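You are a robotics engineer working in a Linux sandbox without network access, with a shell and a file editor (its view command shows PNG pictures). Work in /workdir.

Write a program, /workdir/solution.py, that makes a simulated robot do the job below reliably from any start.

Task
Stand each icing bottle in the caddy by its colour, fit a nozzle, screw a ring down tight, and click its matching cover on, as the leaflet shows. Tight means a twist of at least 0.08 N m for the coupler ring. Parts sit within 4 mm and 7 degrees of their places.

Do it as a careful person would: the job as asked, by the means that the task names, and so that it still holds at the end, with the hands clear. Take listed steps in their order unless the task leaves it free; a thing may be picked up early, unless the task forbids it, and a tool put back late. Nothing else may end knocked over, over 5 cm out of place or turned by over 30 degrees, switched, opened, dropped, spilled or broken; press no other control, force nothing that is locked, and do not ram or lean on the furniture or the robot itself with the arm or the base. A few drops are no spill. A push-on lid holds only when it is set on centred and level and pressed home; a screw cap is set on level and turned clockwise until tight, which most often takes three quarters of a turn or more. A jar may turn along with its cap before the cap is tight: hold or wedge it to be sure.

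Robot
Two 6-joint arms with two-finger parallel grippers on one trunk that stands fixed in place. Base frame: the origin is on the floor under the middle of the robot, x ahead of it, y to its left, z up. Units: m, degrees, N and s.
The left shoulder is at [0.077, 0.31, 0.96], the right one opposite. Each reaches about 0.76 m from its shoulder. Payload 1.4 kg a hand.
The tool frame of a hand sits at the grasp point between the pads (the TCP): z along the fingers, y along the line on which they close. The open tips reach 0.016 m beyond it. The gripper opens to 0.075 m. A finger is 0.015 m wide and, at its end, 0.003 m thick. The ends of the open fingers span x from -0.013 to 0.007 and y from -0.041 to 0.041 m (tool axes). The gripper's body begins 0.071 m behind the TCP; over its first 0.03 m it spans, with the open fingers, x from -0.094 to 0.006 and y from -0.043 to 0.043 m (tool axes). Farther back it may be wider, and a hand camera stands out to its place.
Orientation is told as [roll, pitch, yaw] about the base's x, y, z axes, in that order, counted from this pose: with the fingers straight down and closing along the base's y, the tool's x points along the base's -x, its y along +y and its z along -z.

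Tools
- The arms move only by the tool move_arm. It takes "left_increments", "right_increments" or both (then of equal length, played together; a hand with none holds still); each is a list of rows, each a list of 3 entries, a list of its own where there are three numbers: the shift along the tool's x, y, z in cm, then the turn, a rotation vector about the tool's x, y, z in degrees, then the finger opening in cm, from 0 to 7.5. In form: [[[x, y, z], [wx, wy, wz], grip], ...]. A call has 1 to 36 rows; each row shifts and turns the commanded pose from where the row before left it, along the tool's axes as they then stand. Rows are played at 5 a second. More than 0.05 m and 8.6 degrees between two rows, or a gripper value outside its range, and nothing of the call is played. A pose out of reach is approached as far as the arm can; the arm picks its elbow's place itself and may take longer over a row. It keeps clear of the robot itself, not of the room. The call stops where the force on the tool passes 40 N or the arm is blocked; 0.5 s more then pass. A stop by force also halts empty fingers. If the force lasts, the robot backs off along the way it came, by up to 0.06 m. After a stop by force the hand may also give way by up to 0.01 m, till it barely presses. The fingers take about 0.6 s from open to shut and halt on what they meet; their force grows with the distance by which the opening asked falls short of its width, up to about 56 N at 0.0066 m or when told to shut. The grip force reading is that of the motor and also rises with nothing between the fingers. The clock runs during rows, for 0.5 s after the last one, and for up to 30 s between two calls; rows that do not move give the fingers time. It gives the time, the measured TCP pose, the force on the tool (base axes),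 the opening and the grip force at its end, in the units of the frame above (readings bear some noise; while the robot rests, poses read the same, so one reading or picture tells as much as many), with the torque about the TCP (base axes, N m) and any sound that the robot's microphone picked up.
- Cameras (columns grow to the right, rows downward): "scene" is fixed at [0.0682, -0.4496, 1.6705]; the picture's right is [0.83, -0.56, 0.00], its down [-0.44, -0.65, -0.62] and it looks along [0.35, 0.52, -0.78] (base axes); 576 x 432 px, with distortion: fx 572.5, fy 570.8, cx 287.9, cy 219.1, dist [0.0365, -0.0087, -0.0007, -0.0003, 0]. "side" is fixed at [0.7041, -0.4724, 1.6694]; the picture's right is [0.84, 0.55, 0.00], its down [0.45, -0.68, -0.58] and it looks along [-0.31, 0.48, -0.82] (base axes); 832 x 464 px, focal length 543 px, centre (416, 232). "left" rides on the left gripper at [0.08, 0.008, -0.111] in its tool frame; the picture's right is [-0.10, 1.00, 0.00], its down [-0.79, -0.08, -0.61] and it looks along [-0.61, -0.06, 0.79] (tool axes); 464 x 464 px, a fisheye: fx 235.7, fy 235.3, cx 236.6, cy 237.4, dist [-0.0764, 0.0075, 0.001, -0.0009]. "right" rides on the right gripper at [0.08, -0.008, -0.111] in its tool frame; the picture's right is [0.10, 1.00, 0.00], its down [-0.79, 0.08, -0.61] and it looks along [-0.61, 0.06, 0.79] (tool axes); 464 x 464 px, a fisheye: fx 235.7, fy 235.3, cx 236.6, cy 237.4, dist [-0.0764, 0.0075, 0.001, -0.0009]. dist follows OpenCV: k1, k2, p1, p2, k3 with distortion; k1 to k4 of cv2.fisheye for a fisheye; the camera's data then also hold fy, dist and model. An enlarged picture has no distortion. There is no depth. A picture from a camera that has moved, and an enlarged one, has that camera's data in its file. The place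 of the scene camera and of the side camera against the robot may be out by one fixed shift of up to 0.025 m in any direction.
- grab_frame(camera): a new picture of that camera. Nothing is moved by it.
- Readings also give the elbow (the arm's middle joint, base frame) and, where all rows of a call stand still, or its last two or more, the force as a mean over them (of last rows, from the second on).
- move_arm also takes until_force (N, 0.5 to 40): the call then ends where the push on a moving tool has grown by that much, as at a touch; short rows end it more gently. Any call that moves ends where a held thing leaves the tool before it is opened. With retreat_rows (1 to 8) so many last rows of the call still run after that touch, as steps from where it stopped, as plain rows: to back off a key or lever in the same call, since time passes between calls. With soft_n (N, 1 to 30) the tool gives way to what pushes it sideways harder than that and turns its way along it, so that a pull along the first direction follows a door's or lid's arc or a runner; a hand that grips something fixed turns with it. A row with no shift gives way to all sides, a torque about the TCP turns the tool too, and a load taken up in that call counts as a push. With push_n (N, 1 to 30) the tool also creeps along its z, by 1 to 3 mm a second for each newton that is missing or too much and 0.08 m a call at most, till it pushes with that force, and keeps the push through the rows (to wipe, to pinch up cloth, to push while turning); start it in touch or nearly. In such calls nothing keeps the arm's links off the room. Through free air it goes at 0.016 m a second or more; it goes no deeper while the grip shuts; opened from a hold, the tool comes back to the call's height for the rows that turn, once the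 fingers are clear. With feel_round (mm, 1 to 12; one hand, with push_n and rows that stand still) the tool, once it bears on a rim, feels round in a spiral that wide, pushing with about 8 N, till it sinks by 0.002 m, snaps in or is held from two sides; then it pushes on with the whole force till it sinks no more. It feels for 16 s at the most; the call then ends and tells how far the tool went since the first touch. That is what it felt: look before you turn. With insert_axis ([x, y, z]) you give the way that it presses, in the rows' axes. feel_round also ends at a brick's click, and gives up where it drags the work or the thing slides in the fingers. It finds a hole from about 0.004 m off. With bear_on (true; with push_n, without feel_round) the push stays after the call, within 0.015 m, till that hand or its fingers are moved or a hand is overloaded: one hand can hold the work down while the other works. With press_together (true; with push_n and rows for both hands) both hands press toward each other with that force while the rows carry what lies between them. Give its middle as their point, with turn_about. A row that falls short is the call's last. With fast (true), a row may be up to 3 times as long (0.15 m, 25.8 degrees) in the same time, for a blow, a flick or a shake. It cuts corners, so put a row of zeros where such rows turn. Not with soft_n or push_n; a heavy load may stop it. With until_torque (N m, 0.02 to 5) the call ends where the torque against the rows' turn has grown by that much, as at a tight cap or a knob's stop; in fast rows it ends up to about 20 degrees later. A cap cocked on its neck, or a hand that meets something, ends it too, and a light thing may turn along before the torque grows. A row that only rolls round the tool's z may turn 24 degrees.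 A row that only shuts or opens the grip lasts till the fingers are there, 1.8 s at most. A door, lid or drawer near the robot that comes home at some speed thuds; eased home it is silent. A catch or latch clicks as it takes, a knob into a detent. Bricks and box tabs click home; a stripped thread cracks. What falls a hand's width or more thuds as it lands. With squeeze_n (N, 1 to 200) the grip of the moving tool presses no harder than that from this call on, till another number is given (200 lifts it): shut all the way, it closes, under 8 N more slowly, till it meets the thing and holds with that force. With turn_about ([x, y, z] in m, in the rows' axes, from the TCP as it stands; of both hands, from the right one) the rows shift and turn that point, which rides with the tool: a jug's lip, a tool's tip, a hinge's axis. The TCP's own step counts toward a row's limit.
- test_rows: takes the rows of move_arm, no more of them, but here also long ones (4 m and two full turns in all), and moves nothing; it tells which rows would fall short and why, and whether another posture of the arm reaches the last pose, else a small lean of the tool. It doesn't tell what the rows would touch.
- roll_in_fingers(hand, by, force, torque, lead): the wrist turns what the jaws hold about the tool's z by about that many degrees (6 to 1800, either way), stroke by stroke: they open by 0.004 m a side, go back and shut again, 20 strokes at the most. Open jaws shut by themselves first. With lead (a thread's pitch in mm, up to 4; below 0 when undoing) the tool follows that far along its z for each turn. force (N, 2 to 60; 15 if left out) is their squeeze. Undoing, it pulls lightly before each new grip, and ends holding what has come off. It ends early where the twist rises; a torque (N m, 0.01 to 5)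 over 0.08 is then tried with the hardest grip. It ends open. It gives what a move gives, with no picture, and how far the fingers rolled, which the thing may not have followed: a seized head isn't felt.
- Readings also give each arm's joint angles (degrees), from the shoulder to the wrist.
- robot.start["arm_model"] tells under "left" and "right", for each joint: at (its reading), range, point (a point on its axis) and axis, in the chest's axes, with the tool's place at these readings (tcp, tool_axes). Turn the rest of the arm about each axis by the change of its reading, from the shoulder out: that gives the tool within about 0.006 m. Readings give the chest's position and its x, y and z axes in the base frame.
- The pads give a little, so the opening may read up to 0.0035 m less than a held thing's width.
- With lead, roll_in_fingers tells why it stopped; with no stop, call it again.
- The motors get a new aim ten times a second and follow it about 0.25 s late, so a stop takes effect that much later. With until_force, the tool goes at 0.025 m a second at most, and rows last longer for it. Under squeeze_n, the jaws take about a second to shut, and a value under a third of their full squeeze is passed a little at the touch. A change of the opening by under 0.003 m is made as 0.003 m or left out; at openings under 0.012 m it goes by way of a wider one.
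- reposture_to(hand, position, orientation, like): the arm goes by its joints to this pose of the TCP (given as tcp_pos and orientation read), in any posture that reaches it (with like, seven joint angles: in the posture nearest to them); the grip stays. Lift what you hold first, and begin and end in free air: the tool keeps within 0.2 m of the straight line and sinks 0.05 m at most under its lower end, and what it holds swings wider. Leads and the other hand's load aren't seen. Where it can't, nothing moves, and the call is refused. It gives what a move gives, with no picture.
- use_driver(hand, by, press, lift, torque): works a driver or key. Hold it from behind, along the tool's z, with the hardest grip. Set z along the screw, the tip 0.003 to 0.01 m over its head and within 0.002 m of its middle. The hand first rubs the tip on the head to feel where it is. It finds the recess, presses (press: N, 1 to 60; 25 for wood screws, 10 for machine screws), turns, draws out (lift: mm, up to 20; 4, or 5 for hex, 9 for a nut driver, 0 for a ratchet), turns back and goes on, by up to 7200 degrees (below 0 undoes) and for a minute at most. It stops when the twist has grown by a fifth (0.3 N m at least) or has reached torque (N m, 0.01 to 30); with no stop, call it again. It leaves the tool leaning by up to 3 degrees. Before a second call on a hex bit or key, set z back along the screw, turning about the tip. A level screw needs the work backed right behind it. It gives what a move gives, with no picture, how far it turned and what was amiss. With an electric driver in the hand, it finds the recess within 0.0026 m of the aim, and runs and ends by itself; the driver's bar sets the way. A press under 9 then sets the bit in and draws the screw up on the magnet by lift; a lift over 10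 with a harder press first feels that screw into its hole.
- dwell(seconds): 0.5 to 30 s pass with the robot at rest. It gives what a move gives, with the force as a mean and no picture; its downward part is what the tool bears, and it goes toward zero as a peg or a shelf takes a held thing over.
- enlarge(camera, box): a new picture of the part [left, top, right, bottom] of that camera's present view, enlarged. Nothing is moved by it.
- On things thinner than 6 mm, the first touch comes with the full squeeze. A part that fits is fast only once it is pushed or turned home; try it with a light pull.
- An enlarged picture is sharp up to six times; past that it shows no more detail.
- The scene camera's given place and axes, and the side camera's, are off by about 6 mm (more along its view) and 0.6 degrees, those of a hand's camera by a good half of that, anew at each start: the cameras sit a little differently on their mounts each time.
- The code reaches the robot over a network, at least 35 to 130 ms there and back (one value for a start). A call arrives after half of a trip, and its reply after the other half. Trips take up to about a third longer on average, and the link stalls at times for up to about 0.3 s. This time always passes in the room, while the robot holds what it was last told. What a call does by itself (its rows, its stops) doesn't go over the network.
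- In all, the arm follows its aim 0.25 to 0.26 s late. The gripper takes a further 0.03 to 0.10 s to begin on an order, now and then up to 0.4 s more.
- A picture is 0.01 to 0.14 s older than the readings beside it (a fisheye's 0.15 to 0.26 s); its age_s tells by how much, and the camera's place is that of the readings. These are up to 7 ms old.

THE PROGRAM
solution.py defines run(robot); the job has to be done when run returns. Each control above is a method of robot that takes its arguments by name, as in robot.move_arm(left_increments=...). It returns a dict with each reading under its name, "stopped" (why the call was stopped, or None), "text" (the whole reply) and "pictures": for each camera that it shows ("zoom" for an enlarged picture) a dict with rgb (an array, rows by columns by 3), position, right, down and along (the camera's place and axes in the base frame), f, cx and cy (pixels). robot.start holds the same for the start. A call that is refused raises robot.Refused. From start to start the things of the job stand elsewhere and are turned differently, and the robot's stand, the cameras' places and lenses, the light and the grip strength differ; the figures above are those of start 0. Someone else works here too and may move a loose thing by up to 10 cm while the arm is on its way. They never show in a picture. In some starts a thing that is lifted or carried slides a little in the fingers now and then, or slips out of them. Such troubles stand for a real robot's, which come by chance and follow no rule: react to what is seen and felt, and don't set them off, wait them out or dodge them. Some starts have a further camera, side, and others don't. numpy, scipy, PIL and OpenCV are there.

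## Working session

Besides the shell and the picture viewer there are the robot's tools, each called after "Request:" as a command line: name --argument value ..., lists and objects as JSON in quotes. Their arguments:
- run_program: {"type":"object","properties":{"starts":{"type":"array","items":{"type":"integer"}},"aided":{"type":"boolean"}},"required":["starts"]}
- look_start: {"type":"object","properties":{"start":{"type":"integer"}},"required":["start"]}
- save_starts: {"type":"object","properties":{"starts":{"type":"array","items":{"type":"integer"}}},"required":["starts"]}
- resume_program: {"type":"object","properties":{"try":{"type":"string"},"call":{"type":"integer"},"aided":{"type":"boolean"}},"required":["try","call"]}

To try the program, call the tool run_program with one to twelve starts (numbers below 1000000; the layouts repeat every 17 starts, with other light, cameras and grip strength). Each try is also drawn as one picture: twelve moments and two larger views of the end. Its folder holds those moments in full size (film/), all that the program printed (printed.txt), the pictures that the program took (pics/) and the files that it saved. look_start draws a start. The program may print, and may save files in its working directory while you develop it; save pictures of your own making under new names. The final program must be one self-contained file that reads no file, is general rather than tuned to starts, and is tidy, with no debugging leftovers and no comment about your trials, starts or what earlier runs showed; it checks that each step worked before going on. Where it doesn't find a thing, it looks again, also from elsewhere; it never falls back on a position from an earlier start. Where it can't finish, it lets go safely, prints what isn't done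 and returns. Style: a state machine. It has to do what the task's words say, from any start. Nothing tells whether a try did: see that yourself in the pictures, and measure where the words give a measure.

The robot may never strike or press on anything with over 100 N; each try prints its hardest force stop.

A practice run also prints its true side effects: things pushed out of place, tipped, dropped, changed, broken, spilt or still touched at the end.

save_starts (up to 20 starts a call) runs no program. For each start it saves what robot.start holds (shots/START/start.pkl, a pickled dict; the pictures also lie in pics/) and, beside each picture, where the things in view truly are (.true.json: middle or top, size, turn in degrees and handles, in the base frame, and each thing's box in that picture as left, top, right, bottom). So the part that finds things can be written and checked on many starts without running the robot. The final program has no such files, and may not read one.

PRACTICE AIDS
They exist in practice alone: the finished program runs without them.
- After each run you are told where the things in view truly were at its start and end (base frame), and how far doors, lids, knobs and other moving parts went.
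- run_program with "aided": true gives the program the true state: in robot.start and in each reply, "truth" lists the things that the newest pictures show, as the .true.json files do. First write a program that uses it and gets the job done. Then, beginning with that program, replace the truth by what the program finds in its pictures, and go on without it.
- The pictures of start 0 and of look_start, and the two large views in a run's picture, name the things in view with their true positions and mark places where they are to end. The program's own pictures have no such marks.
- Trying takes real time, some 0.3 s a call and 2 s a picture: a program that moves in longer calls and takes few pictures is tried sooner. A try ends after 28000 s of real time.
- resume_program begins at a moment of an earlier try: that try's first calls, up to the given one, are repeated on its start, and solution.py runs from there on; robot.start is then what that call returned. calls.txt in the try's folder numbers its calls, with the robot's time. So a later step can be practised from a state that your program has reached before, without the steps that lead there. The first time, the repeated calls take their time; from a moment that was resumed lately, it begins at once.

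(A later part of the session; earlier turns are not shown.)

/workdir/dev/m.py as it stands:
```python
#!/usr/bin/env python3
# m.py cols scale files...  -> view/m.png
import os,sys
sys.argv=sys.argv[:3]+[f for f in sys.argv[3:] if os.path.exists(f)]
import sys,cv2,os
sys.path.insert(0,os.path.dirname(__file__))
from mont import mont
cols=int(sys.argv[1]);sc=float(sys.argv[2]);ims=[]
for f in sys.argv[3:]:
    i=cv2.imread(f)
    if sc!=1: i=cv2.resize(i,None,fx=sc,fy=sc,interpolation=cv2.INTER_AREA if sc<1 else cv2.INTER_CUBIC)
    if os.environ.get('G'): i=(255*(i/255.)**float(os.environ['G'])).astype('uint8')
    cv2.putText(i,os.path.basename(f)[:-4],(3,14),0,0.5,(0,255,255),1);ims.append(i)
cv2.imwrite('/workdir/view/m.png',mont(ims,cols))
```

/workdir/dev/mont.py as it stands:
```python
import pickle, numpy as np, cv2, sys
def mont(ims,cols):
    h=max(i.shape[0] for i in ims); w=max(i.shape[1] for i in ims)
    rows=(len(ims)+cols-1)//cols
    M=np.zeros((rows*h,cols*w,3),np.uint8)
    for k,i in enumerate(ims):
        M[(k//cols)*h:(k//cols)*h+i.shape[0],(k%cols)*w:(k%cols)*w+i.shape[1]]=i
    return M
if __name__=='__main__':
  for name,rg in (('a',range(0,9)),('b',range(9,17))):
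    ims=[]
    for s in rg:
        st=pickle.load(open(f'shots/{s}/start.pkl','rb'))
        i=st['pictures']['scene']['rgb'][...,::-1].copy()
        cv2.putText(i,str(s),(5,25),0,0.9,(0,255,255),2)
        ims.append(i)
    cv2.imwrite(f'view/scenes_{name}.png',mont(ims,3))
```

```bash
cd /workdir && sed -n 420,573p src/g_job.py; cat src/e_world.py
```

```text
            short, creep = force - arm.value("force")[2], arm.creep(rest)
            if short < 2.0 and np.linalg.norm(creep) < 3 * MM:
                break
            asked, shift = asked + max(short, 0), shift - 0.7 * creep
        return asked, shift

    def press(self):
        """Pushes the held cover straight down, ever harder and with a grip to match, till it clicks."""
        arm, cover = self.arm, self.part
        aim = rest = arm.readings_for([self.destination().tool(cover.own, self.grasp.yaw)])[0]
        for asked in np.arange(4, 46, 3.0):
            force = arm.value("force")[2]
            if self.clicked() or force > 32.5:
                break
            if force > 20:
                arm.set_grip(0, squeeze_n=force + 8)
            if arm.play([arm.pressing(aim, asked)], step=0.004, rest=1):
                break
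            aim = aim.shifted(-0.7 * arm.creep(rest))
        arm.play([rest], step=0.006, rest=1)
        if not self.clicked():
            raise Trouble(f"the {cover} does not click")
        return self.release

    def clicked(self):
        """Whether the held part is a cover that has been heard to go home, which makes it fast."""
        self.part.fast = self.part.shape is COVER and not self.spot and "snap" in self.world.link.heard
        return self.part.fast

    def swing(self, start, end):
        """True tool poses that turn the hand about the ring from one yaw to another."""
        site, count = self.site_of(self.part), int(abs(end - start) / (7.6 * DEG)) + 1
        return [site.tool(self.grasp.hold, yaw) for yaw in np.linspace(start, end, count + 1)[1:]]

    def twist(self, angle, force, asked, **options):
        """One stroke: grips the ring, bears down, turns it clockwise and lets go.

        Returns how far the hand turned, whether the torque stopped it, and the push that had to be asked for.
        """
        arm, ring = self.arm, self.part
        arm.set_grip(0, squeeze_n=200 if force > 15 else 28)
        self.check_hold()
        start, centre = arm.pose, ring.middle
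        sink = min(self.PITCH / (2 * np.pi), max(ring.own.p[2] - self.RING_DOWN, 0) / angle) * UP

        def readings_at(turns):
            return arm.readings_for([start.turned(-turn * UP, centre).shifted(-turn * sink) for turn in turns])

        path = readings_at(np.linspace(0, angle, int(angle / (7 * DEG)) + 2))
        asked, shift = self.bear(path[0], force, asked)
        flexed = path[0].twist_to(arm.read)
        stop = arm.play([arm.pressing(read.shifted(shift), asked) for read in path[1:]], **options)
        if stop and "torque" not in stop:
            raise Trouble(f"the {arm.side} arm stopped: {stop}")
        turned = -rotvec(arm.pose.R @ start.R.T)[2]
        rest = readings_at([turned])[0] if stop else path[-1]
        if stop:
            # The stop makes the flexed hand's reading the command, so the arm springs outwards with the bottle.
            arm.command = rest.nudged(flexed)
            arm.play([rest], step=0.009, rest=1)
            arm.command = arm.read
        arm.play([rest], step=0.009)
        arm.set_grip(PARTS[RING].width + 11 * MM)
        ring.anchor = ring.anchor.shifted(-turned * sink)
        ring.loosen(sigmas(0.05, 0.3, 0.1, 0))
        ring.holder.loosen(sigmas(0.6, 0, 0.1, 0))
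        self.world.caddy.loosen(sigmas(0.5, 0, 0, 0.15))
        return turned, stop is not None, asked

    def screw(self):
        """Runs the ring down its thread, then turns it till it resists, bearing down so that the bottle stays."""
        ring = self.part
        self.grasp, first, last = self.planner(self.AMPLE_MARGIN).stroke(self.site_of(ring))
        if self.grasp is None or first - last < 14 * DEG:
            raise Trouble("no hand can turn the ring")
        self.reach_for()
        arm, yaw, asked, stops, strokes = self.arm, self.grasp.yaw, {}, 0, 0
        while stops < 3:
            if self.turned[ring] > 2.2 * self.THREAD:
                self.turned[ring] = self.THREAD
                raise Trouble("the ring does not come tight")
            arm.go(*self.swing(yaw, first))
            if strokes % 2:
                self.look(ring.pose.p, 0.04)
            self.glide(lambda gap: self.site_of(ring).tool(self.grasp.hold, first), 0, 0, true_to=1.0 * MM)
            force, options = 12, {}
            if self.turned[ring] > self.THREAD - 70 * DEG:
                force = 20 + 3 * int(np.clip((self.turned[ring] - self.THREAD) / (150 * DEG), 0, 2))
                options = {"until_torque": 0.12 if stops < 2 else 0.26}
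            angle = first - last if stops < 2 else min(first - last, 45 * DEG)
            turned, stopped, asked[force] = self.twist(angle, force, asked.get(force, force), **options)
            stops = stops + 1 if stopped or stops == 2 else 0
            self.turned[ring] += turned
            yaw, strokes = first - turned, strokes + 1
        arm.go(*self.swing(yaw, self.grasp.yaw))
        arm.grip = PARTS[RING].opening
        arm.go(self.site_of(ring).standoff(self.grasp.hold, self.grasp.yaw), step=0.012, rest=1)
        ring.loosen(sigmas(0.3, 1.5, 2, 0))
        self.look(ring.pose.p, 0.045, ring)
        if ring.own.p[2] > self.RING_DOWN + 2 * MM or ring.own.axis[2] < np.cos(5.5 * DEG):
            raise Trouble("the ring resists before it is down")
        ring.fast = True
        return self.choose

    # ---- states: trouble and the end

    def recover(self):
        """Gets the hand out of whatever went wrong, with the part if it still has it."""
        arm, part, then = self.arm, self.part, self.choose
        arm.play([arm.read], step=0.008)
        if part and part.holder is arm:
            if self.holds(part):
                if self.clicked():
                    return self.release
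                part.loosen(self.world.KNOCK)
                self.failures += 1
                if self.failures >= 2 or self.troubles >= self.MOST_TROUBLES:
                    self.spot = Planner(self.world).resting_place(arm, part)
                if self.failures < self.MOST_TRIES:
                    return self.carry
                arm.play([arm.read.shifted((TABLE_Z - part.pose.p[2]) * UP)], step=0.005, until_force=8)
            if self.over_seat():
                self.seat()
                then = self.inspect
            else:
                part.lose()
        elif part and part.known and not part.holder:
            part.loosen(sigmas(2, 0.5, 0.5, 0))
        if arm.grip < 0.01 and arm.opening > 3 * MM:
            arm.set_grip(min(arm.opening + 15 * MM, 0.075))
        if arm.pose.p[2] < TRAVEL_Z - 0.02:
            arm.play([arm.read @ Pose([0, 0, -0.03])], step=0.012, rest=1)
        return then

    def over_seat(self):
        """Whether the part was last known to be right over its place, where it may then have dropped."""
        if self.spot or not self.world.caddy.known:
            return False
        return np.linalg.norm((self.part.pose.p - self.destination().foot.p)[:2]) < 0.01

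    def finish(self):
        for arm in sorted(self.world.arms, key=lambda arm: arm is not self.arm):
            try:
                self.park(arm)
            except Trouble as trouble:
                print(f"finish: {trouble}")
        undone = [f"{shape.name} of the {COLOUR_NAMES[c]} stack" for shape in PARTS for c in range(4)
                  if not self.done(shape, c)]
        print("Not done: " + ", ".join(undone) if undone else "All four bottles are fitted.")
        return None


def run(robot):
    Job(robot).run()


# ---------------------------------------------------------------- the things on the table

class Part:
    """How one kind of part is handled, in mm and N.

    seat: its foot's height on what carries it; entry: how far above that it first meets it; pinch: the height
    at which it is held; width: its width there; toe: the height that the fingertips stay above; colours: the
    classes that its skin shows, unless each has a colour of its own.
    """

    def __init__(self, seat, entry, pinch, width, toe, squeeze, colours=None):
        self.seat, self.entry, self.pinch, self.width, self.toe = np.array([seat, entry, pinch, width, toe]) * MM
        self.squeeze, self.colours = squeeze, colours
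        self.opening = self.width + 15 * MM


PARTS = {BOTTLE: Part(seat=8, entry=20, pinch=50, width=38, toe=3.5, squeeze=15),
         NOZZLE: Part(seat=84, entry=10, pinch=7, width=17, toe=4.8, squeeze=22, colours=range(OTHER + 1)),
         RING: Part(seat=80, entry=36, pinch=8.5, width=29, toe=3.5, squeeze=15, colours=[PALE]),
         COVER: Part(seat=105, entry=11, pinch=11.5, width=17, toe=3.5, squeeze=25)}
SEEN, HIDDEN, MISSING = "seen", "hidden", "missing"


class World:
    """The things, kept up to date from the hand cameras."""

    CELL = 0.01
    IN_HAND = np.array([0.5 * MM, 0.3 * MM, 0.5 * MM, 0.8 * DEG, 1.2 * DEG, 0])
    SLIDE = np.array([0.8 * MM, 0.2 * MM, 3 * MM, 2 * DEG, 8 * DEG, 0])
    FAR_SLIDE = np.array([8 * MM, 0.2 * MM, 12 * MM, 2 * DEG, 10 * DEG, 0])
    KNOCK = np.array([2 * MM, 0.2 * MM, 2.5 * MM, 2 * DEG, 8 * DEG, 0])

    def __init__(self, robot):
        self.link, self.belief = Link(robot), Belief()
        self.arms = self.left, self.right = [Arm(self.link, self.belief, side) for side in ("left", "right")]
        self.caddy, self.leaflet = Thing(self.belief, CADDY), Thing(self.belief, LEAFLET)
        self.parts = [Thing(self.belief, shape, k if shape in (BOTTLE, COVER) else None)
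                      for shape in PARTS for k in range(4)]
        self.things = [self.caddy, self.leaflet] + self.parts
        xs, ys = (np.arange(low, high, self.CELL) for low, high in WORK_AREA.T)
        self.cells = mesh(xs, ys, [TABLE_Z]).reshape(len(xs), len(ys), 3)
        self.wood = np.zeros(self.cells.shape[:2], bool)
        self.placed = set()

    def other(self, arm):
        return self.right if arm is self.left else self.left

    def known(self):
        return [thing for thing in self.things if thing.known]

    def unfound(self):
        return [thing for thing in self.things if thing.anchor is None]

    def solids(self, *skipped):
        return [(PLATE, Pose())] + [(thing.shape, thing.pose) for thing in self.known() if thing not in skipped]

    def view(self, arm, picture, *skipped):
        fingers = [(Fingers(each.opening), each.pose) for each in self.arms]
        return View(picture, arm.camera, fingers + self.solids(*skipped))

    # ---- following known things

    @staticmethod
    def floor(view, shape, centre):
        """What even a perfect fit leaves in doubt."""
        sight, pixel = centre - view.camera.p, view.pixel_size(centre)
        floor = np.diag(np.repeat([0.04 * MM + 0.15 * pixel, 0.1 * DEG + 0.2 * pixel / shape.span], 3) ** 2)
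        floor[:3, :3] += np.outer(sight, sight) * ((0.8 * MM + 0.4 * pixel) / shape.span) ** 2
        floor[3:5, 3:5] += np.eye(2) * (0.8 * DEG) ** 2
        return floor

    def upsets(self, arm, view, thing):
        """Ways in which the thing may have been moved without going elsewhere.

        Each is a doubt, a pose to try, and the quality and gain in quality that it takes to believe it.
        """
        least = thing.shape.least + 0.05
        if thing.holder is arm:
            return [(self.SLIDE, None, least, 0.12),
                    (self.FAR_SLIDE, sweep_slide(view, thing.shape, thing.pose, arm.pose), least, 0.25)]
        if thing.in_hand:
            return [(self.SLIDE, None, 0.72, 0.12)]
        if thing.holder:
            return [(sigmas(2, 1.5, 3, 0), None, least, 0.12)]
        return [(sigmas(6, 0.5, 0.2, 3 if thing.fallen or thing.shape not in PARTS else 0), None, least, 0.12)]

    def see(self, arm, picture, thing, guess=None):
        """Fits the thing to the picture and learns from it. Tells if it is SEEN, HIDDEN or MISSING."""
        shape, pose, centre = thing.shape, thing.pose, thing.middle
        view = self.view(arm, picture, thing)
        if view.pixel_size(centre) > shape.finest:
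            return HIDDEN
        H = thing.sensitivity(centre) - arm.camera_sensitivity(centre)
        floor = self.floor(view, shape, centre)
        spread = H @ self.belief.P @ H.T + floor
        fit = view.fit(shape, pose, spread, guess)
        if fit is None or fit.share < (0.1 if thing.in_hand else 0.2):
            return HIDDEN
        if fit.quality < 0.88 and fit.share > 0.35 and not guess:
            for doubt, start, least, gain in self.upsets(arm, view, thing):
                slack = H[:, thing.where] @ thing.root(doubt)
                loose = view.fit(shape, pose, spread + slack @ slack.T, start)
                if loose and loose.quality > max(least, fit.quality + gain):
                    thing.loosen(doubt)
                    fit = loose
        if thing.losses and shape in PARTS and view.shows_reversed(shape, fit.pose):
            return MISSING
        borne_out = fit.quality / shape.least * self.colour_fits(view, thing, fit.pose)
        if borne_out < np.interp(fit.share, [0.2, 0.55], [1.1, 0.85]):
            return MISSING if fit.share > 0.55 and borne_out < 0.7 else HIDDEN
        self.belief.update(H, fit, floor)
        return SEEN

    @staticmethod
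    def colour_fits(view, thing, pose):
        """Whether the thing shows no other part's colour; a nozzle on a bottle has to hide the icing in its tip."""
        if thing.shape is NOZZLE and isinstance(thing.holder, Thing):
            tip = thing.holder.pose.apply(BOTTLE_TIP)
            return (view.clear(tip + UP * 3 * MM) & (view.class_at(tip) == thing.holder.colour)).mean() < 0.3
        return thing.colour is None or view.colour_of(thing.shape, pose) not in set(range(4)) - {thing.colour}

    def see_fingers(self, arm, picture):
        """Learns from the hand's own fingers how its camera sits, trying several depths along its view."""
        view, fingers, tool = View(picture, arm.camera), Fingers(arm.opening), arm.pose
        H = arm.sensitivity(tool.p) - arm.camera_sensitivity(tool.p)
        floor = self.floor(view, fingers, tool.p)
        spread = H @ self.belief.P @ H.T + floor
        shifts = np.outer([0, -5, 5, -10, 10], view.camera.axis) * MM
        trials = [view.fit(fingers, tool.shifted(shift), spread) for shift in shifts]
        best = max(filter(None, trials), key=lambda fit: fit.quality, default=None)
        fit = best and view.fit(fingers, tool, spread, best.pose)
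        if fit and fit.quality > 0.8:
            self.belief.update(H, fit, floor)

    def see_all(self, arm, picture):
        """Follows the caddy and the parts that the picture shows, and tells how each fared."""
        camera = arm.camera
        things = [thing for thing in self.known() if thing is not self.leaflet
                  and picture.shows(picture.project(camera.local(thing.middle)), -60)]
        things.sort(key=lambda thing: (thing.holder is not arm, -thing.shape.span))
        return {thing: self.see(arm, picture, thing) for thing in things}

    # ---- finding things

    def take_in(self, arm, picture):
        """Learns all that the picture shows: known things, moved or new ones, and the bare table."""
        if picture.lens and not any(part.holder is arm for part in self.parts):
            self.see_fingers(arm, picture)
        if not self.oriented(arm, picture):
            return
        outcomes = self.see_all(arm, picture)
        for thing, outcome in outcomes.items():
            if outcome == MISSING and not thing.holder:
                thing.lose()
        if picture.lens:
            self.find_furniture(arm, picture)
        if self.caddy.known:
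            for shape in (BOTTLE, RING, COVER, NOZZLE):
                self.find_parts(arm, picture, shape)
            view = self.view(arm, picture)
            near = np.linalg.norm(self.cells - view.camera.p, axis=-1) < 0.6
            self.wood |= near & (view.class_at(self.cells) == WOOD)

    def oriented(self, arm, picture):
        """Whether the arm's camera is placed well enough to follow things; the caddy gives its first bearings."""
        if arm not in self.placed and picture.lens:
            view = View(picture, arm.camera, [(Fingers(arm.opening), arm.pose)])
            for fit in self.trial_fits(arm, view, CADDY, sweep_caddy(view), sigmas(4, 1, 0.5, 3))[:1]:
                if fit.quality > CADDY.least + 0.15:
                    if self.caddy.known:
                        self.caddy.loosen(sigmas(1, 0, 0, 0.2))
                        self.see(arm, picture, self.caddy, guess=fit.pose)
                    self.placed.add(arm)
        return arm in self.placed

    def trial_fits(self, arm, view, shape, poses, doubt):
        """Fits at these poses, the best first; the camera's own doubt counts too."""
        fits = []
        for pose in poses:
            centre = pose.apply(shape.middle)
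            H = arm.camera_sensitivity(centre)
            fits.append(view.fit(shape, pose, H @ self.belief.P @ H.T + np.diag(doubt**2)))
        return sorted((fit for fit in fits if fit and fit.share > 0.5), key=lambda fit: -fit.quality)

    def adopt(self, arm, picture, thing, pose, doubt):
        """Takes the thing to be where the picture shows it, resting at that pose's height and lean."""
        thing.put(pose, doubt)
        if self.see(arm, picture, thing, guess=pose) != SEEN:
            thing.anchor = None

    @staticmethod
    def grounded(view, shape, pose, stance):
        """The pose, at that stance's height and lean, which looks the same from the camera."""
        centre, eye = pose.apply(shape.middle), view.camera.p
        centre = eye + (centre - eye) * (stance.apply(shape.middle) - eye)[2] / (centre - eye)[2]
        R = rot((heading(pose.R[:, 1]) - heading(stance.R[:, 1])) * UP) @ stance.R
        return Pose(centre - R @ shape.middle, R)

    def find_furniture(self, arm, picture):
        for thing in (self.caddy, self.leaflet):
            if not thing.known and (thing is self.caddy or self.caddy.known):
                view, shape = self.view(arm, picture), thing.shape
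                poses = sweep_caddy(view) if shape is CADDY else sweep_leaflet(view, self.caddy.pose)
                for fit in self.trial_fits(arm, view, shape, poses, sigmas(4, 1, 0.5, 3))[:1]:
                    if fit.quality > shape.least + 0.1:
                        pose = self.grounded(view, shape, fit.pose, Pose(UP * TABLE_Z))
                        self.adopt(arm, picture, thing, pose, sigmas(25, 0.3, 0.1, 5))

    def find_parts(self, arm, picture, shape):
        """Looks for the unfound parts of that shape; one that has been lost may also have fallen over."""
        wanted = [thing for thing in self.unfound() if thing.shape is shape]
        if not wanted or (picture.lens and shape is not BOTTLE):
            return
        view, finds = self.view(arm, picture), []
        colours = PARTS[shape].colours or [thing.colour for thing in wanted]
        for lean in shape.rests if any(thing.losses for thing in wanted) else [0]:
            poses = sweep_part(view, shape, shape.stances(lean, (TABLE_Z + TRAY_Z) / 2), colours)
            fits = self.trial_fits(arm, view, shape, poses, sigmas(2, 2, 0.5, 5 * np.sin(lean)))
            finds += [(fit, lean) for fit in fits if lean == 0 or fit.weakest > 0.35]
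        for fit, lean in sorted(finds, key=lambda find: -find[0].quality):
            colour = view.colour_of(shape, fit.pose)
            stance = shape.stances(lean, self.ground_under(view, shape, fit.pose))[0]
            pose = self.grounded(view, shape, fit.pose, stance)
            takers = [thing for thing in wanted if thing.anchor is None and thing.colour in (None, colour)
                      and not thing.misled_at(pose.apply(shape.middle))]
            if takers and fit.quality > shape.least + 0.05 and self.room_for(shape, pose):
                self.adopt(arm, picture, takers[0], pose, sigmas(12, 1.5, 2, 10) if lean else sigmas(12, 1.0, 0.3, 0))

    @staticmethod
    def ground_under(view, shape, pose):
        """The height of the table or of the tray, by the colour round the part."""
        middle = pose.apply(shape.middle)
        radius = np.hypot(shape.radius, np.linalg.norm((middle - pose.p)[:2])) + 5 * MM
        around = Edges.circle(np.r_[middle[:2], (TABLE_Z + TRAY_Z) / 2], radius, ANY, 4 * MM).points
        return TABLE_Z if (view.class_at(around) == WOOD).mean() > 0.35 else TRAY_Z

    def room_for(self, shape, pose):
        middle = pose.apply(shape.middle)[None]
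        half = shape.radius if abs(pose.axis[2]) > 0.5 else min(shape.radius, shape.height / 2)
        return all(t.shape.distance(t.pose.local(middle))[0] > half - 4 * MM for t in self.known())

    def small_parts_hint(self, arm, picture):
        """Where a whole picture seems to show rings, or None."""
        view = self.view(arm, picture)
        poses = sweep_part(view, RING, RING.stances(0, TRAY_Z), [PALE])
        fits = self.trial_fits(arm, view, RING, poses, sigmas(2, 2, 0.5, 0))
        feet = [fit.pose.p for fit in fits if fit.quality > RING.least]
        return np.median(feet[:4], 0) if feet else None

    def near_table(self, point):
        """Whether the table is known to reach near that point, or might for all that is known."""
        cells = self.cells[self.wood] if self.wood.any() else self.cells.reshape(-1, 3)
        return (np.linalg.norm(cells - point, axis=1) < 0.12).sum() > 15

    def bare(self, points):
        """Which points are over table that has been seen to be bare."""
        cells = np.rint((points[:, :2] - WORK_AREA[0]) / self.CELL).astype(int)
        return in_work_area(points) & self.wood[tuple(np.clip(cells, 0, np.array(self.wood.shape) - 1).T)]

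    def free_spots(self):
        """Places on the bare table, away from its edges and from all things."""
        inland = cv2.distanceTransform(np.pad(self.wood, 1).astype(np.uint8), cv2.DIST_L2, 5)[1:-1, 1:-1]
        spots = self.cells[::2, ::2][inland[::2, ::2] * self.CELL > 0.045]
        for thing in self.known():
            if not thing.in_hand:
                spots = spots[thing.shape.distance(thing.pose.local(spots)) > 0.05]
        return spots
```

```bash
cd /workdir && cat src/a_base.py src/d_arm.py; cat dev/dr.py dev/x7.py; cat runs/035_start323/printed.txt
```

```text
"""Fits four icing bottles: each into its caddy hole, then a nozzle, a tight ring and its own cover.

The hand cameras find every thing by fitting its outline to the picture. One Kalman filter keeps the things'
poses together with the arms' errors, a planner picks arm and grasp for each move, and the state machine in
Job does the leaflet's steps in order, checking each by sight, grip width, force, torque or sound.
"""
from collections import Counter, defaultdict

import cv2
import numpy as np
from scipy.spatial.transform import Rotation

MM = 1e-3
DEG = np.pi / 180
UP = np.array([0.0, 0.0, 1.0])
TABLE_Z = 0.740
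TRAY_Z = 0.744
WORK_AREA = np.array([[0.08, -0.62], [0.84, 0.68]])
FINGERS_DOWN = np.diag([-1.0, 1.0, -1.0])
PINCH = np.array([-1, 0, 12]) * MM      # where the pads meet a part, in the tool frame


# ---------------------------------------------------------------- geometry

def rot(vector):
    return cv2.Rodrigues(np.asarray(vector, float))[0]


def rotvec(matrix):
    return Rotation.from_matrix(matrix).as_rotvec()


def unit(v):
    v = np.asarray(v, float)
    return v / (np.linalg.norm(v, axis=-1, keepdims=True) + 1e-12)


def skew(v):
    return np.array([[0, -v[2], v[1]], [v[2], 0, -v[0]], [-v[1], v[0], 0]])


def mesh(*ranges):
    return np.stack(np.meshgrid(*ranges, indexing="ij"), -1).reshape(-1, len(ranges))


def evenly(count, most):
    """At most so many indices, spread evenly over count."""
    return np.linspace(0, count - 1, min(count, most)).astype(int)


def in_work_area(points):
    return ((points[..., :2] > WORK_AREA[0]) & (points[..., :2] < WORK_AREA[1])).all(-1)


def wrap(angle):
    return (angle + np.pi) % (2 * np.pi) - np.pi


def heading(v):
    return np.arctan2(v[1], v[0])


def flat(angle):
    return np.array([np.cos(angle), np.sin(angle), 0.0])


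def angle_between(a, b):
    return np.arctan2(np.linalg.norm(np.cross(a, b)), a @ b)


def turn_onto(a, b):
    """The smallest rotation that takes direction a to direction b."""
    return rot(unit(np.cross(a, b)) * angle_between(a, b))


def attitude(yaw, tilt):
    """Tool axes with a level closing line and the fingers leaning out towards yaw."""
    return rot([0, 0, yaw]) @ rot([0, -tilt, 0]) @ FINGERS_DOWN


class Pose:
    """A rigid placement: origin p and axes R."""

    def __init__(self, p=(0, 0, 0), R=None):
        self.p = np.array(p, float)
        self.R = np.eye(3) if R is None else np.array(R, float)

    def __matmul__(self, other):
        return Pose(self.p + self.R @ other.p, self.R @ other.R)

    def inverse(self):
        return Pose(-self.R.T @ self.p, self.R.T)

    def apply(self, points):
        return np.asarray(points) @ self.R.T + self.p

    def local(self, points):
        return (np.asarray(points) - self.p) @ self.R

    def shifted(self, shift):
        return Pose(self.p + shift, self.R)

    def nudged(self, twist):
        """Shifted by twist[:3] and turned about its own origin by twist[3:]."""
        return Pose(self.p + twist[:3], rot(twist[3:]) @ self.R)

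    def turned(self, vector, centre):
        turn = rot(vector)
        return Pose(centre + turn @ (self.p - centre), turn @ self.R)

    def twist_to(self, other):
        return np.r_[other.p - self.p, rotvec(other.R @ self.R.T)]

    @property
    def axis(self):
        return self.R[:, 2]


def hand_at(pinch, axes):
    return Pose(pinch - axes @ PINCH, axes)


def frame(axis, across):
    """Axes with z along axis and y as near to across as may be."""
    x = unit(np.cross(across, axis))
    return np.c_[x, np.cross(axis, x), axis]


def squared(hold):
    """The same hold, with the round part spun so that its y lies along the closing line."""
    return Pose(hold.p, frame(hold.axis, [0, 1, 0]))


def twist_map(origin, point, axes=np.eye(3)):
    """Maps a twist about origin, given in those axes, to a base-axes twist about point."""
    return np.block([[axes, -skew(point - origin) @ axes], [np.zeros((3, 3)), axes]])


class Chain:
    """One arm's kinematics, from the robot's own arm model."""

    JOINTS = [0, 1, 3, 4, 5, 6]
    LINK_MASS = np.array([0.1, 1.5, 1.0, 0.45, 0.4, 0.6])
    MOTOR_GIVE = 1 / np.array([240, 240, 240, 21, 15, 15])          # radians for each N m; the readings show it
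    LINK_GIVE = 1 / np.array([820, 820, 1150, 190, 190, 190])       # the same past the motors, where they do not

    def __init__(self, model, chest):
        pick = self.JOINTS
        self.points = np.array(model["point"])[pick] + chest
        self.axes = unit(np.array(model["axis"])[pick])
        self.zero = np.array(model["at"])[pick] * DEG
        self.low, self.high = np.array(model["range"])[pick].T * DEG
        self.tool = Pose(np.array(model["tcp"]) + chest,
                         Rotation.from_matrix(np.array(model["tool_axes"]).T).as_matrix())
        self.base = self.points[0]

    def forward(self, q):
        """The tool's pose, and each joint's point and axis."""
        R, t = np.eye(3), np.zeros(3)
        points, axes = np.empty((6, 3)), np.empty((6, 3))
        for i in range(6):
            points[i], axes[i] = R @ self.points[i] + t, R @ self.axes[i]
            R = R @ rot(self.axes[i] * (q[i] - self.zero[i]))
            t = points[i] - R @ self.points[i]
        return Pose(t, R) @ self.tool, points, axes

    def solve(self, goal, q):
        """Joint angles near q that give this pose, or None."""
        q = np.array(q, float)
        for _ in range(25):
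            tool, points, axes = self.forward(q)
            miss = tool.twist_to(goal)
            if np.abs(miss).max() < 2e-5:
                return q
            J = np.vstack([np.cross(axes, tool.p - points).T, axes.T])
            step = J.T @ np.linalg.solve(J @ J.T + 1e-5 * np.eye(6), miss)
            q += step * min(1.0, 0.5 / np.abs(step).max())
            q[2] = max(q[2], 16 * DEG)
        return None

    def margin(self, q):
        """How far the posture is from a joint's end or a stretched elbow."""
        return min((q - self.low).min(), (self.high - q).min(), q[2] - 26 * DEG)

    def jacobian(self, q, point):
        _, points, axes = self.forward(q)
        return np.vstack([np.cross(axes, point - points).T, axes.T])

    def pressing(self, q, force):
        """The angles to ask for, so that the soft joints stand at q and press straight down at the pinch."""
        return q - force * self.levers(q)[2] * (self.MOTOR_GIVE + self.LINK_GIVE)

    def flex(self, q, force):
        """How far the pinch lies from its reading while it presses down."""
        levers = self.levers(q)
        return levers @ (force * levers[2] * self.LINK_GIVE)

    def levers(self, q):
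        return self.jacobian(q, self.forward(q)[0].apply(PINCH))[:3]

    def weight_torque(self, q):
        tool, points, axes = self.forward(q)
        middles = (points + np.vstack([points[1:], tool.p])) / 2
        weights = -9.81 * self.LINK_MASS[:, None] * UP
        return np.array([axes[i] @ np.cross(middles[i:] - points[i], weights[i:]).sum(0) for i in range(6)])


# ---------------------------------------------------------------- one arm

class Trouble(Exception):
    """A step did not work; the state machine decides what to do about it."""


class Link:
    """The robot, its latest readings and what it has heard."""

    def __init__(self, robot):
        self.robot, self.state = robot, robot.start
        self.arms, self.heard, self.settled = [], "", True

    def call(self, control, **arguments):
        try:
            reply = getattr(self.robot, control)(**arguments)
        except self.robot.Refused as refusal:
            raise Trouble(f"{control} was refused: {refusal}")
        self.heard += str(reply.get("heard", ""))
        self.settled = control != "move_arm"
        if "left_tcp_pos" in reply:
            self.state = reply
            for arm in self.arms:
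                arm.refresh()
        return reply


class Arm:
    """Moves one hand to true poses and looks through its camera.

    Rows are steps of a commanded pose that cannot be read, so the arm keeps its own reckoning of it. In free
    air that reckoning is drawn towards the reading, which also makes up for what the soft joints leave over.
    """

    CATCH_UP = 0.5

    def __init__(self, link, belief, side):
        self.link, self.side = link, side
        start = link.state
        self.chain = Chain(start["arm_model"][side], np.array(start["chest position"]))
        self.sign = np.sign(self.chain.base[1])
        self.lens = Picture(start["pictures"][side])
        self.q = self.joints()
        self.command = self.read = self.reading()
        self.grip = min(self.opening, 0.075)
        self.model = Calibration(belief, self.chain, self.read.inverse() @ self.lens.given)
        link.arms.append(self)

    def value(self, name):
        return np.array(self.link.state[f"{self.side}_{name}"], float)

    def joints(self):
        return self.value("joint angles")[Chain.JOINTS] * DEG

    def reading(self):
        turn = Rotation.from_euler("xyz", self.value("orientation"), degrees=True).as_matrix()
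        return Pose(self.value("tcp_pos"), turn @ FINGERS_DOWN)

    def refresh(self):
        self.model.moved(self.joints() - self.q)
        self.q, self.read = self.joints(), self.reading()

    @property
    def opening(self):
        return float(self.value("opening"))

    @property
    def pose(self):
        return self.model.true(self.read, self.q)

    @property
    def camera(self):
        return self.model.camera(self.pose)

    def sensitivity(self, point):
        return self.model.sensitivity(self.pose, self.q, point)

    def camera_sensitivity(self, point):
        H = self.sensitivity(point)
        H[:, self.model.seat] = twist_map(self.camera.p, point, self.pose.R)
        return H

    def bearing(self, point):
        return heading(point - self.chain.base)

    def range(self, point):
        return np.linalg.norm((point - self.chain.base)[:2])

    def posture(self, goal):
        seed = np.r_[self.q[0] + wrap(self.bearing(goal.p) - self.bearing(self.read.p)) / self.chain.axes[0, 2],
                     np.array([30, 90, 50, 90, 0]) * DEG]
        return self.model.posture(goal, seed)

    def margin(self, goal, push=0):
        """How far that pose is within reach, as an angle; the hand has to stay off the robot's posts and trunk."""
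        lens = goal.apply(self.model.mount.p)
        outward = (lens - self.chain.base) @ flat(self.bearing(goal.p))
        by_trunk = goal.p[0] < 0.17 and self.sign * goal.p[1] < 0.28
        if outward < (0.16 if lens[2] < 0.89 else 0.085) or by_trunk or self.range(goal.p) > 0.72:
            return -1.0
        q = self.posture(goal)
        if q is None:
            return -1.0
        return min(self.chain.margin(q), self.chain.margin(self.chain.pressing(q, push)) + 2 * DEG if push else 1.0)

    def readings_for(self, goals):
        """The readings at which the tool is truly at these poses."""
        now, *postures = (self.posture(goal) for goal in [self.pose, *goals])
        if any(q is None for q in postures):
            raise Trouble(f"a pose is out of the {self.side} arm's reach")
        misread = self.chain.forward(self.q if now is None else now)[0].inverse() @ self.read
        return [self.chain.forward(q)[0] @ misread for q in postures]

    def rows(self, path, step, turn):
        """Rows that take the commanded pose along a path."""
        rows, here = [], self.command
        for goal in path:
            twist = here.twist_to(goal)
            count = int(max(np.linalg.norm(twist[:3]) / step, np.linalg.norm(twist[3:]) / turn)) + 1
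            for _ in range(count):
                rows.append([(here.R.T @ twist[:3] / count * 100).tolist(),
                             (here.R.T @ twist[3:] / count / DEG).tolist(), self.grip * 100])
                here = here.nudged(twist / count)
        return rows

    def play(self, path, step=0.035, turn=8 * DEG, rest=0, **options):
        """Takes the commanded pose along a path. Returns why that was cut short, or None."""
        rows = self.rows(path, step, turn) + [[[0, 0, 0], [0, 0, 0], self.grip * 100]] * rest
        for first in range(0, len(rows), 36):
            reply = self.link.call("move_arm", **{f"{self.side}_increments": rows[first:first + 36]}, **options)
            if reply["stopped"] or "out of reach" in reply["text"]:
                self.command = self.read
                return reply["stopped"] or "out of reach"
        self.command = path[-1] if path else self.command
        return None

    def follow(self, path, **pace):
        """Takes the commanded pose along a path that has to be run to its end."""
        stop = self.play(path, **pace)
        if stop:
            raise Trouble(f"the {self.side} arm stopped: {stop}")

    @property
    def blocked(self):
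        """Whether something holds the hand up."""
        return (self.read.p - self.command.p)[2] > 2.2 * MM and self.value("force")[2] > 5.0

    def go(self, *goals, **pace):
        """Moves through true poses. Returns False if something holds the hand up at the end."""
        self.follow(self.readings_for(goals), **pace)
        if self.blocked:
            return False
        self.command = self.command.nudged(self.CATCH_UP * self.command.twist_to(self.read))
        return True

    def pressing(self, read, force):
        """The command at which the hand, standing at that reading, presses straight down."""
        q = self.chain.solve(read, self.q)
        if q is None:
            raise Trouble(f"a pose is out of the {self.side} arm's reach")
        return self.chain.forward(self.chain.pressing(q, force))[0]

    def creep(self, rest):
        """How far the pressing hand has truly gone sideways from where it stood at that reading."""
        flex = self.chain.flex(self.q, max(self.value("force")[2], 0))
        return (self.read.apply(PINCH) + flex - rest.apply(PINCH)) * [1, 1, 0]

    def set_grip(self, opening, **options):
        self.grip = opening
        self.play([], rest=2, **options)

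    def photograph(self, point=None, radius=None):
        """A whole picture, or an enlarged one of a ball round that point. Pictures lag, so the arms rest first."""
        if not self.link.settled:
            self.link.call("dwell", seconds=0.5)
        if point is None:
            data = self.link.call("grab_frame", camera=self.side)["pictures"][self.side]
        else:
            local = self.camera.local(point)
            half = np.clip(radius / np.linalg.norm(local) * self.lens.focal[0], 36, 110)
            middle = np.clip(self.lens.project(local), half, self.lens.size - half)
            box = [int(v) for v in np.r_[middle - half, middle + half]]
            data = self.link.call("enlarge", camera=self.side, box=box)["pictures"]["zoom"]
        picture = Picture(data)
        self.read = picture.given @ self.model.mount.inverse()
        return picture
# dry righting: random fallen poses; plans, routes and straight descents
from rp import *
import time,collections
DEG,MM,UP=S.DEG,S.MM,S.UP
def teleport(arm,pose):
    q=arm.posture(pose);arm.q=q;arm.read=arm.command=arm.readings_for([pose])[0]
def line_ok(arm,a,b):
    return min(arm.margin(a.nudged(a.twist_to(b)*s)) for s in np.linspace(0,1,6)[1:])
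def go(w,arm,goal):
    r=S.Planner(w).route(arm,goal);m=min(line_ok(arm,a,b) for a,b in zip([arm.pose]+r,r+[goal]));teleport(arm,goal);return m/DEG
rng=np.random.default_rng(int(sys.argv[1]));stat=collections.Counter()
for run in sys.argv[2:]:
  for trial in range(14):
    for f in sorted(glob.glob(f'/workdir/runs/*_start{run}/ck/*_choose.ck'))[::-1]:
        pass
    d=sorted(glob.glob(f'/workdir/runs/02[67]_start{run}'))[-1];fs=sorted(glob.glob(d+'/ck/*_choose.ck'))
    shape=[S.BOTTLE,S.NOZZLE,S.RING,S.COVER][trial%4]
    for f in fs:
        job=S.load(object(),f);w=job.world
        st=job.open_steps()
        if not w.unfound() and st and st[0][0] is shape and len(st)<=(1 if shape is S.BOTTLE else 4): break
    part=next(p for p in w.parts if p.shape is shape and not p.holder)
    lean=rng.choice(shape.rests[1:]);p0=part.pose.p;part.anchor=None
    for _ in range(200):
        p=np.r_[p0[:2]+rng.normal(0,.07,2),.74]
        if p[0]>.24 and all(t.shape.distance(t.pose.local((p+.01*UP)[None]))[0]>shape.span+.012 for t in w.known()) and (w.bare(p[None])[0] or np.linalg.norm(p-p0)<.06): break
    if not w.bare(p[None])[0]: p[2]=.744
    R=S.rot(rng.uniform(0,7)*UP);pose=S.Pose(p,R)@shape.leaning(lean);part.put(pose,S.sigmas(1,1,1,1));out=[f'{run} {shape.name} L{lean/DEG:.0f} {p[:2].round(2)}'];t=time.time()
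    for k in range(5):
        if not part.fallen: stat['ok']+=1;break
        src=job.site_of(part);g,site=S.Planner(w,job.AMPLE_MARGIN).righting(src)
        if not g: out.append(f'NOWAY({len(S.Planner(w,job.AMPLE_MARGIN).fallen_grasps(src))})');stat['noway']+=1;break
        arm=g.arm;arm.grip=S.PARTS[shape].opening
        try:
            teleport(arm,S.hand_at([0.25,0.46*arm.sign,0.96],S.attitude(0,8*DEG)))
            m1=go(w,arm,src.standoff(g.hold,g.yaw));tool=src.tool(g.hold,g.yaw);teleport(arm,tool.shifted(.022*UP))
            part.put(g.hold,S.sigmas(1,1,1,0),arm);arm.grip=0
            g2=S.Planner(w).grasp(arm,site,g.hold);m2=go(w,arm,site.tool(g.hold,g2.yaw).shifted(site.rise*UP))
            part.anchor=part.holder=None;teleport(arm,site.standoff(g.hold,g2.yaw));m3=go(w,arm,S.hand_at([0.3,0.3*arm.sign,0.93],S.attitude(0,20*DEG)))
        except S.Trouble as e: out.append(f'T:{e}');stat['route']+=1;break
        rest=min(shape.rests,key=lambda r:abs(r-abs(site.lean)))*np.sign(site.lean)
        part.put(S.Pose(site.foot.p,S.rot(g2.yaw*UP))@shape.leaning(rest),S.sigmas(1,1,1,1))
        t0=S.angle_between(-UP,tool.axis)/DEG
        out.append(f'[{arm.side[0]} sw{S.wrap(g.yaw-arm.bearing(p))/DEG:.0f} t{t0:.0f} eq{g.tilt/DEG:.0f}>{site.lean/DEG:.0f} sw{site.swings[0]/DEG:.0f} m{m1:.0f},{m2:.0f},{m3:.0f}]');p=site.foot.p
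    else: stat['loop']+=1
    print(*out,f'{time.time()-t:.0f}s',flush=True)
print(stat)


# dev only: the real job, with the fingers let go for a moment during some carries
_PLAN = {}
def _plan(job):
    if not _PLAN:
        rng = _PLAN['rng'] = np.random.default_rng(int(abs(job.world.caddy.pose.p[0]) * 1e6) % 10000)
        for shape in PARTS:
            _PLAN[shape] = [int(rng.integers(1, 5)), 'travel' if rng.random() < .7 else 'lower', int(rng.integers(1, 3))] if shape.name in DROP_SHAPES else [99, '', 0]
        log('PLAN', {k.name: v for k, v in _PLAN.items() if k != 'rng'})
    return _PLAN
def _slip(job):
    arm = job.arm; log('DROP', job.part, mm(job.part.pose.p))
    arm.set_grip(arm.opening + 9 * MM); arm.set_grip(0)
_fetch7 = Job.fetch
def fetch(self):
    out = _fetch7(self); _plan(self)[self.part.shape][0] -= 1; return out
Job.fetch = fetch
def _due(job, phase):
    p = job.part
    return p and p.in_hand and _plan(job)[p.shape][0] == 0 and _PLAN[p.shape][1] == phase
_travel7 = Job.travel
def travel(self, arm, goal):
    if _due(self, 'travel'):
        _PLAN[self.part.shape][0] = -1
        self.park(self.world.other(arm)); self.parked.discard(arm); self.arm, self.spotter = arm, None
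        poses = Planner(self.world).route(arm, goal); k = int(_PLAN['rng'].integers(1, len(poses)))
        arm.go(*poses[:k]); _slip(self); arm.go(*poses[k:], rest=1); return
    _travel7(self, arm, goal)
Job.travel = travel
_look7 = Job.look
def look(self, point, radius, *needed):
    out = _look7(self, point, radius, *needed)
    if needed and _due(self, 'lower') and needed[0] is self.part:
        _PLAN[self.part.shape][2] -= 1
        if _PLAN[self.part.shape][2] == 0: _PLAN[self.part.shape][0] = -1; _slip(self)
    return out
Job.look = look
DROP_SHAPES = ('bottle', 'nozzle', 'ring', 'cover')
def STOP(job, name): return name == 'search' and time.time() - _T0 > 5400
carry: the left arm stopped: stopped in row 17 (left hand): the held thing left the tool; the commanded pose is now the measured one
fetch: the planned grasp no longer suits the pink bottle
choose: there is no way to bring a bottle to its place
choose: there is no way to bring a bottle to its place
choose: there is no way to bring a bottle to its place
choose: there is no way to bring a bottle to its place
choose: there is no way to bring a bottle to its place
choose: there is no way to bring a bottle to its place
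choose: no bottle is found for the pink stack
Not done: bottle of the pink stack, nozzle of the pink stack, ring of the pink stack, cover of the pink stack
```

```bash
cd /workdir && ls runs/035_start323/film; cat dev/rp.py | head -60; cat dev/debug.py | head -80; ls runs/033_start140 runs/033_start140/ck | head -40; ls runs | tail -70 | tr '\n' ' '
```

```text
00_0s.png
01_78s.png
02_128s.png
03_249s.png
04_496s.png
05_690s.png
06_953s.png
07_1184s.png
08_1620s.png
09_2218s.png
10_2466s.png
11_2867s.png
# offline vision replay: for n,job,arm,pic in replay(run, ck_number, upto)
import sys,os,glob,json,pickle,re,subprocess,importlib.util,numpy as np,cv2
os.environ['LOGTO']=os.environ.get('LOGTO','/tmp/rp.log');os.environ['CK']='0'
src=''.join(open(f).read() for f in sorted(glob.glob('/workdir/src/*.py'))+['/workdir/dev/debug.py'])
open('/tmp/sol_dev.py','w').write(src);sys.path.insert(0,'/tmp');import sol_dev as S
_M={}
def pic_data(run,n):
    if run not in _M:
        a=sorted(int(x[:4]) for x in os.listdir(run+'/dbg'));b=sorted((x for x in os.listdir(run+'/pics') if x.endswith('.json') and 'true' not in x and not x.startswith('000')),key=lambda x:int(x.split('_')[0]))
        _M[run]=dict(zip(a,b))
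    if n not in _M[run]: return None
    f=[run+'/pics/'+_M[run][n]]
    d=json.load(open(f[0]));d['rgb']=cv2.imread(f[0][:-4]+'png')[...,::-1].copy();return d
_C={}
def replay(run,n0,upto,state=None):
    run=glob.glob(f'/workdir/runs/{run}')[0]
    if run not in _C:
        op={int(m[1]):float(m[2])/1e3 for m in re.finditer(r'^#(\d+) .* o ([\d.]+) ',open(run+'/log.txt').read(),re.M)}
        _C[run]=({r[0]:r for r in pickle.load(open(run+'/rec.pkl','rb'))},op)
    rec,op=_C[run]
    job=S.load(object(),glob.glob(f'{run}/ck/{n0:04d}_{state or "*"}.ck')[0]);w=job.world
    for n in range(n0+1,upto+1):
        if n in rec:
            r=rec[n];a=getattr(w,r[1]);a.model.moved(r[2]-a.q);a.q=r[2];a.read=S.Pose(r[5],r[6]);w.link.state[r[1]+'_opening']=op.get(n,a.opening)
            continue
        d=pic_data(run,n)
        if d is None: continue
        p=S.Picture(d);a=min(w.arms,key=lambda a:np.linalg.norm(a.camera.p-p.given.p));a.read=p.given@a.model.mount.inverse()
        p.n=n;p.draw=(255*(p.rgb[...,::-1]/255.)**.7).astype(np.uint8).copy()
        yield n,job,a,p
def cks(run,state):
    return [int(os.path.basename(f)[:4]) for f in sorted(glob.glob(f'/workdir/runs/{run}/ck/*_{state}.ck'))]


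# ---- development hooks
import builtins, pickle, time, os
np.set_printoptions(precision=4, suppress=True, linewidth=200)
_LOG = open(os.environ.get('LOGTO', 'log.txt'), 'a')
_N = [0]; _REC = []; _TRUTH = [None]; _T0 = time.time()
def log(*a): builtins.print(*a, file=_LOG, flush=True)
def print(*a):
    log('PRINT', *a)
    if a[0].startswith(('All', 'Not')): builtins.print(*a)
def mm(v): return (np.asarray(v) * 1e3).round(1).tolist()
def dg(v): return (np.asarray(v) / DEG).round(1).tolist()
_call = Link.call
def _logged(self, control, **k):
    r = _call(self, control, **k); _N[0] += 1
    if control in ('grab_frame', 'enlarge'):
        _TRUTH[0] = r.get('truth'); return r
    for a in self.arms:
        if a.side + '_increments' in k or k.get('hand') == a.side:
            extra = [l for l in r['text'].split('\n') if not l.startswith(('left_', 'right_', 'clock', 'chest', 'left joints', 'right joints'))]
            a._line = (f"#{_N[0]} t{r['clock']} {a.side[0]} n{len(k.get(a.side + '_increments', []))}", {x: y for x, y in k.items() if 'increments' not in x} or '', mm(a.pose.apply(PINCH)), 'F', r[a.side + '_force'], 'T', r[a.side + '_wrist_torque'], 'o', round(a.opening * 1e3, 1), r[a.side + '_gripper_force'], r['stopped'] or '', extra or '')
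    return r
Link.call = _logged
_play = Arm.play
def _played(self, path, *a, **k):
    self._line = (); out = _play(self, path, *a, **k)
    log(*self._line, 'lag', mm(self.read.p - self.command.p))
    _REC.append((_N[0], self.side, self.q.copy(), self.command.p, self.command.R, self.read.p, self.read.R, self.value('force'), self.value('wrist_torque')))
    return out
Arm.play = _played
_update = Belief.update
def _updated(self, H, fit, floor): _update(self, H, fit, floor)
_fit = View.fit; _FITS = []
def _fitted(self, *a, **k):
    f = _fit(self, *a, **k); _FITS.append((self, f)); return f
View.fit = _fitted
_photo = Arm.photograph
def _photographed(self, *a):
    pic = _photo(self, *a); _flush(); pic.n = _N[0]; pic.draw = (255 * (pic.rgb[..., ::-1] / 255.) ** .7).astype(np.uint8).copy(); _PIC.append(pic); return pic
Arm.photograph = _photographed
_PIC = []
def _flush():
    while _PIC:
        pic = _PIC.pop(); os.makedirs('dbg', exist_ok=True); cv2.imwrite(f'dbg/{pic.n:04d}.jpg', pic.draw[::-1, ::-1], [1, 90])
_see = World.see
def _seen(self, arm, picture, thing, **k):
    del _FITS[:]; p0 = thing.pose; out = _see(self, arm, picture, thing, **k)
    fits = [(v, f) for v, f in _FITS if f]
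    if fits and hasattr(picture, 'draw'):
        v, f = fits[0]; best = max(fits, key=lambda x: x[1].quality)[1]
        if out != HIDDEN or thing.in_hand:
            p = thing.pose; e = ''
            if _TRUTH[0] and out == SEEN:
                c = [t for t in _TRUTH[0] if t['name'].endswith(thing.shape.name) or thing.shape is COVER and 'cover' in t['name']]
                c = [np.r_[t['centre'][:2], t['foot_top_z'][0]] - np.r_[thing.middle[:2], p.p[2]] for t in c]
                c = min(c, key=np.linalg.norm, default=None)
                if c is not None and np.linalg.norm(c) < .03: e = f'ERR{(-c * 1e3).round().astype(int).tolist()}'
            log(f"   see{arm.side[0]}#{picture.n} {thing}{'*' if thing.in_hand else ''} q" + '/'.join(f'{x.quality:.2f}' for _, x in fits), f"sh{f.share:.2f} n0 d", mm(f.pose.p - p0.p), dg(angle_between(f.pose.axis, p0.axis)), 'own', mm(thing.own.p), 'lean', dg(angle_between(p.axis, UP)), e, '' if out == SEEN else out.upper())
        for u in v.outline(thing.shape, (f if out == SEEN and len(fits) == 1 else best).pose, 5)[1]:
            x, y = np.round(u).astype(int); picture.draw[y, x] = {SEEN: (0, 255, 0), HIDDEN: (255, 255, 0), MISSING: (0, 0, 255)}[out]
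    return out
World.see = _seen
def _wrap(name):
    inner = getattr(Job, name)
    def state(self):
        if os.environ.get('CK', '1') == '1' and name in ('choose', 'lower', 'screw', 'search', 'recover'): save(self, name)
        g = self.grasp
        log(f'== {name} real{time.time() - _T0:.0f}', self.step and (self.step[0].name, COLOUR_NAMES[self.step[1]]), self.part or '',
            (g.arm.side, 'tilt', dg(np.arctan2(-g.hold.axis[0], -g.hold.axis[2])), 'yaw', dg(g.yaw), round(float(g.score), 2)) if g and name in ('fetch', 'lower') else '', self.spot and ('SPOT', mm(self.spot.foot.p)) or '')
        if STOP(self, name): _flush(); pickle.dump(_REC, open('rec.pkl', 'wb')); return None
        try: return inner(self)
        except Trouble: raise
        except Exception:
            import traceback; log('CRASH', traceback.format_exc()); builtins.print('CRASH'); return None
        finally:
            _flush()
            if name == 'finish': pickle.dump(_REC, open('rec.pkl', 'wb'))
    state.__name__ = name; setattr(Job, name, state)
for _n in ('survey', 'search', 'choose', 'fetch', 'carry', 'lower', 'set_down', 'release', 'inspect', 'press', 'press_on_top', 'screw', 'recover', 'finish', 'review', 'set_upright', 'unscrew'):
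runs/033_start140:
calls.txt
ck
dbg
film
film.png
log.txt
pics
printed.txt
rec.pkl
solution.py

runs/033_start140/ck:
0011_choose.ck
0011_search.ck
0015_choose.ck
0041_lower.ck
0064_choose.ck
0090_recover.ck
0098_recover.ck
0099_choose.ck
0099_search.ck
0281_choose.ck
0281_search.ck
0293_choose.ck
0318_lower.ck
0342_choose.ck
0368_lower.ck
0393_choose.ck
0393_recover.ck
0395_choose.ck
0395_search.ck
0472_choose.ck
0479_recover.ck
0481_choose.ck
0481_search.ck
0620_choose.ck
0620_search.ck
0657_choose.ck
0657_recover.ck
027_start127 027_start128 027_start129 027_start130 027_start131 027_start132 027_start133 027_start137 028_start200 028_start201 028_start202 028_start203 028_start204 028_start205 028_start206 028_start207 028_start208 028_start209 028_start210 028_start211 029_start212 029_start213 029_start214 029_start215 029_start216 029_start220 029_start221 029_start222 029_start223 029_start226 029_start227 029_start244 030_start104 030_start105 030_start107 030_start109 031_start215 031_start222 032_start106 032_start108 032_start110 032_start112 033_start140 033_start141 033_start142 033_start143 034_start300 034_start301 034_start302 034_start303 034_start304 034_start305 034_start306 034_start307 034_start308 034_start309 034_start310 034_start311 035_start312 035_start313 035_start314 035_start315 035_start316 035_start317 035_start318 035_start319 035_start320 035_start321 035_start322 035_start323 
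```

```bash
cd /workdir && python3 dev/m.py 2 1.2 runs/035_start323/film/0[1-4]_*.png runs/035_start323/film/11_*.png runs/033_start140/film/11_*.png
```

```text
(no output)
```

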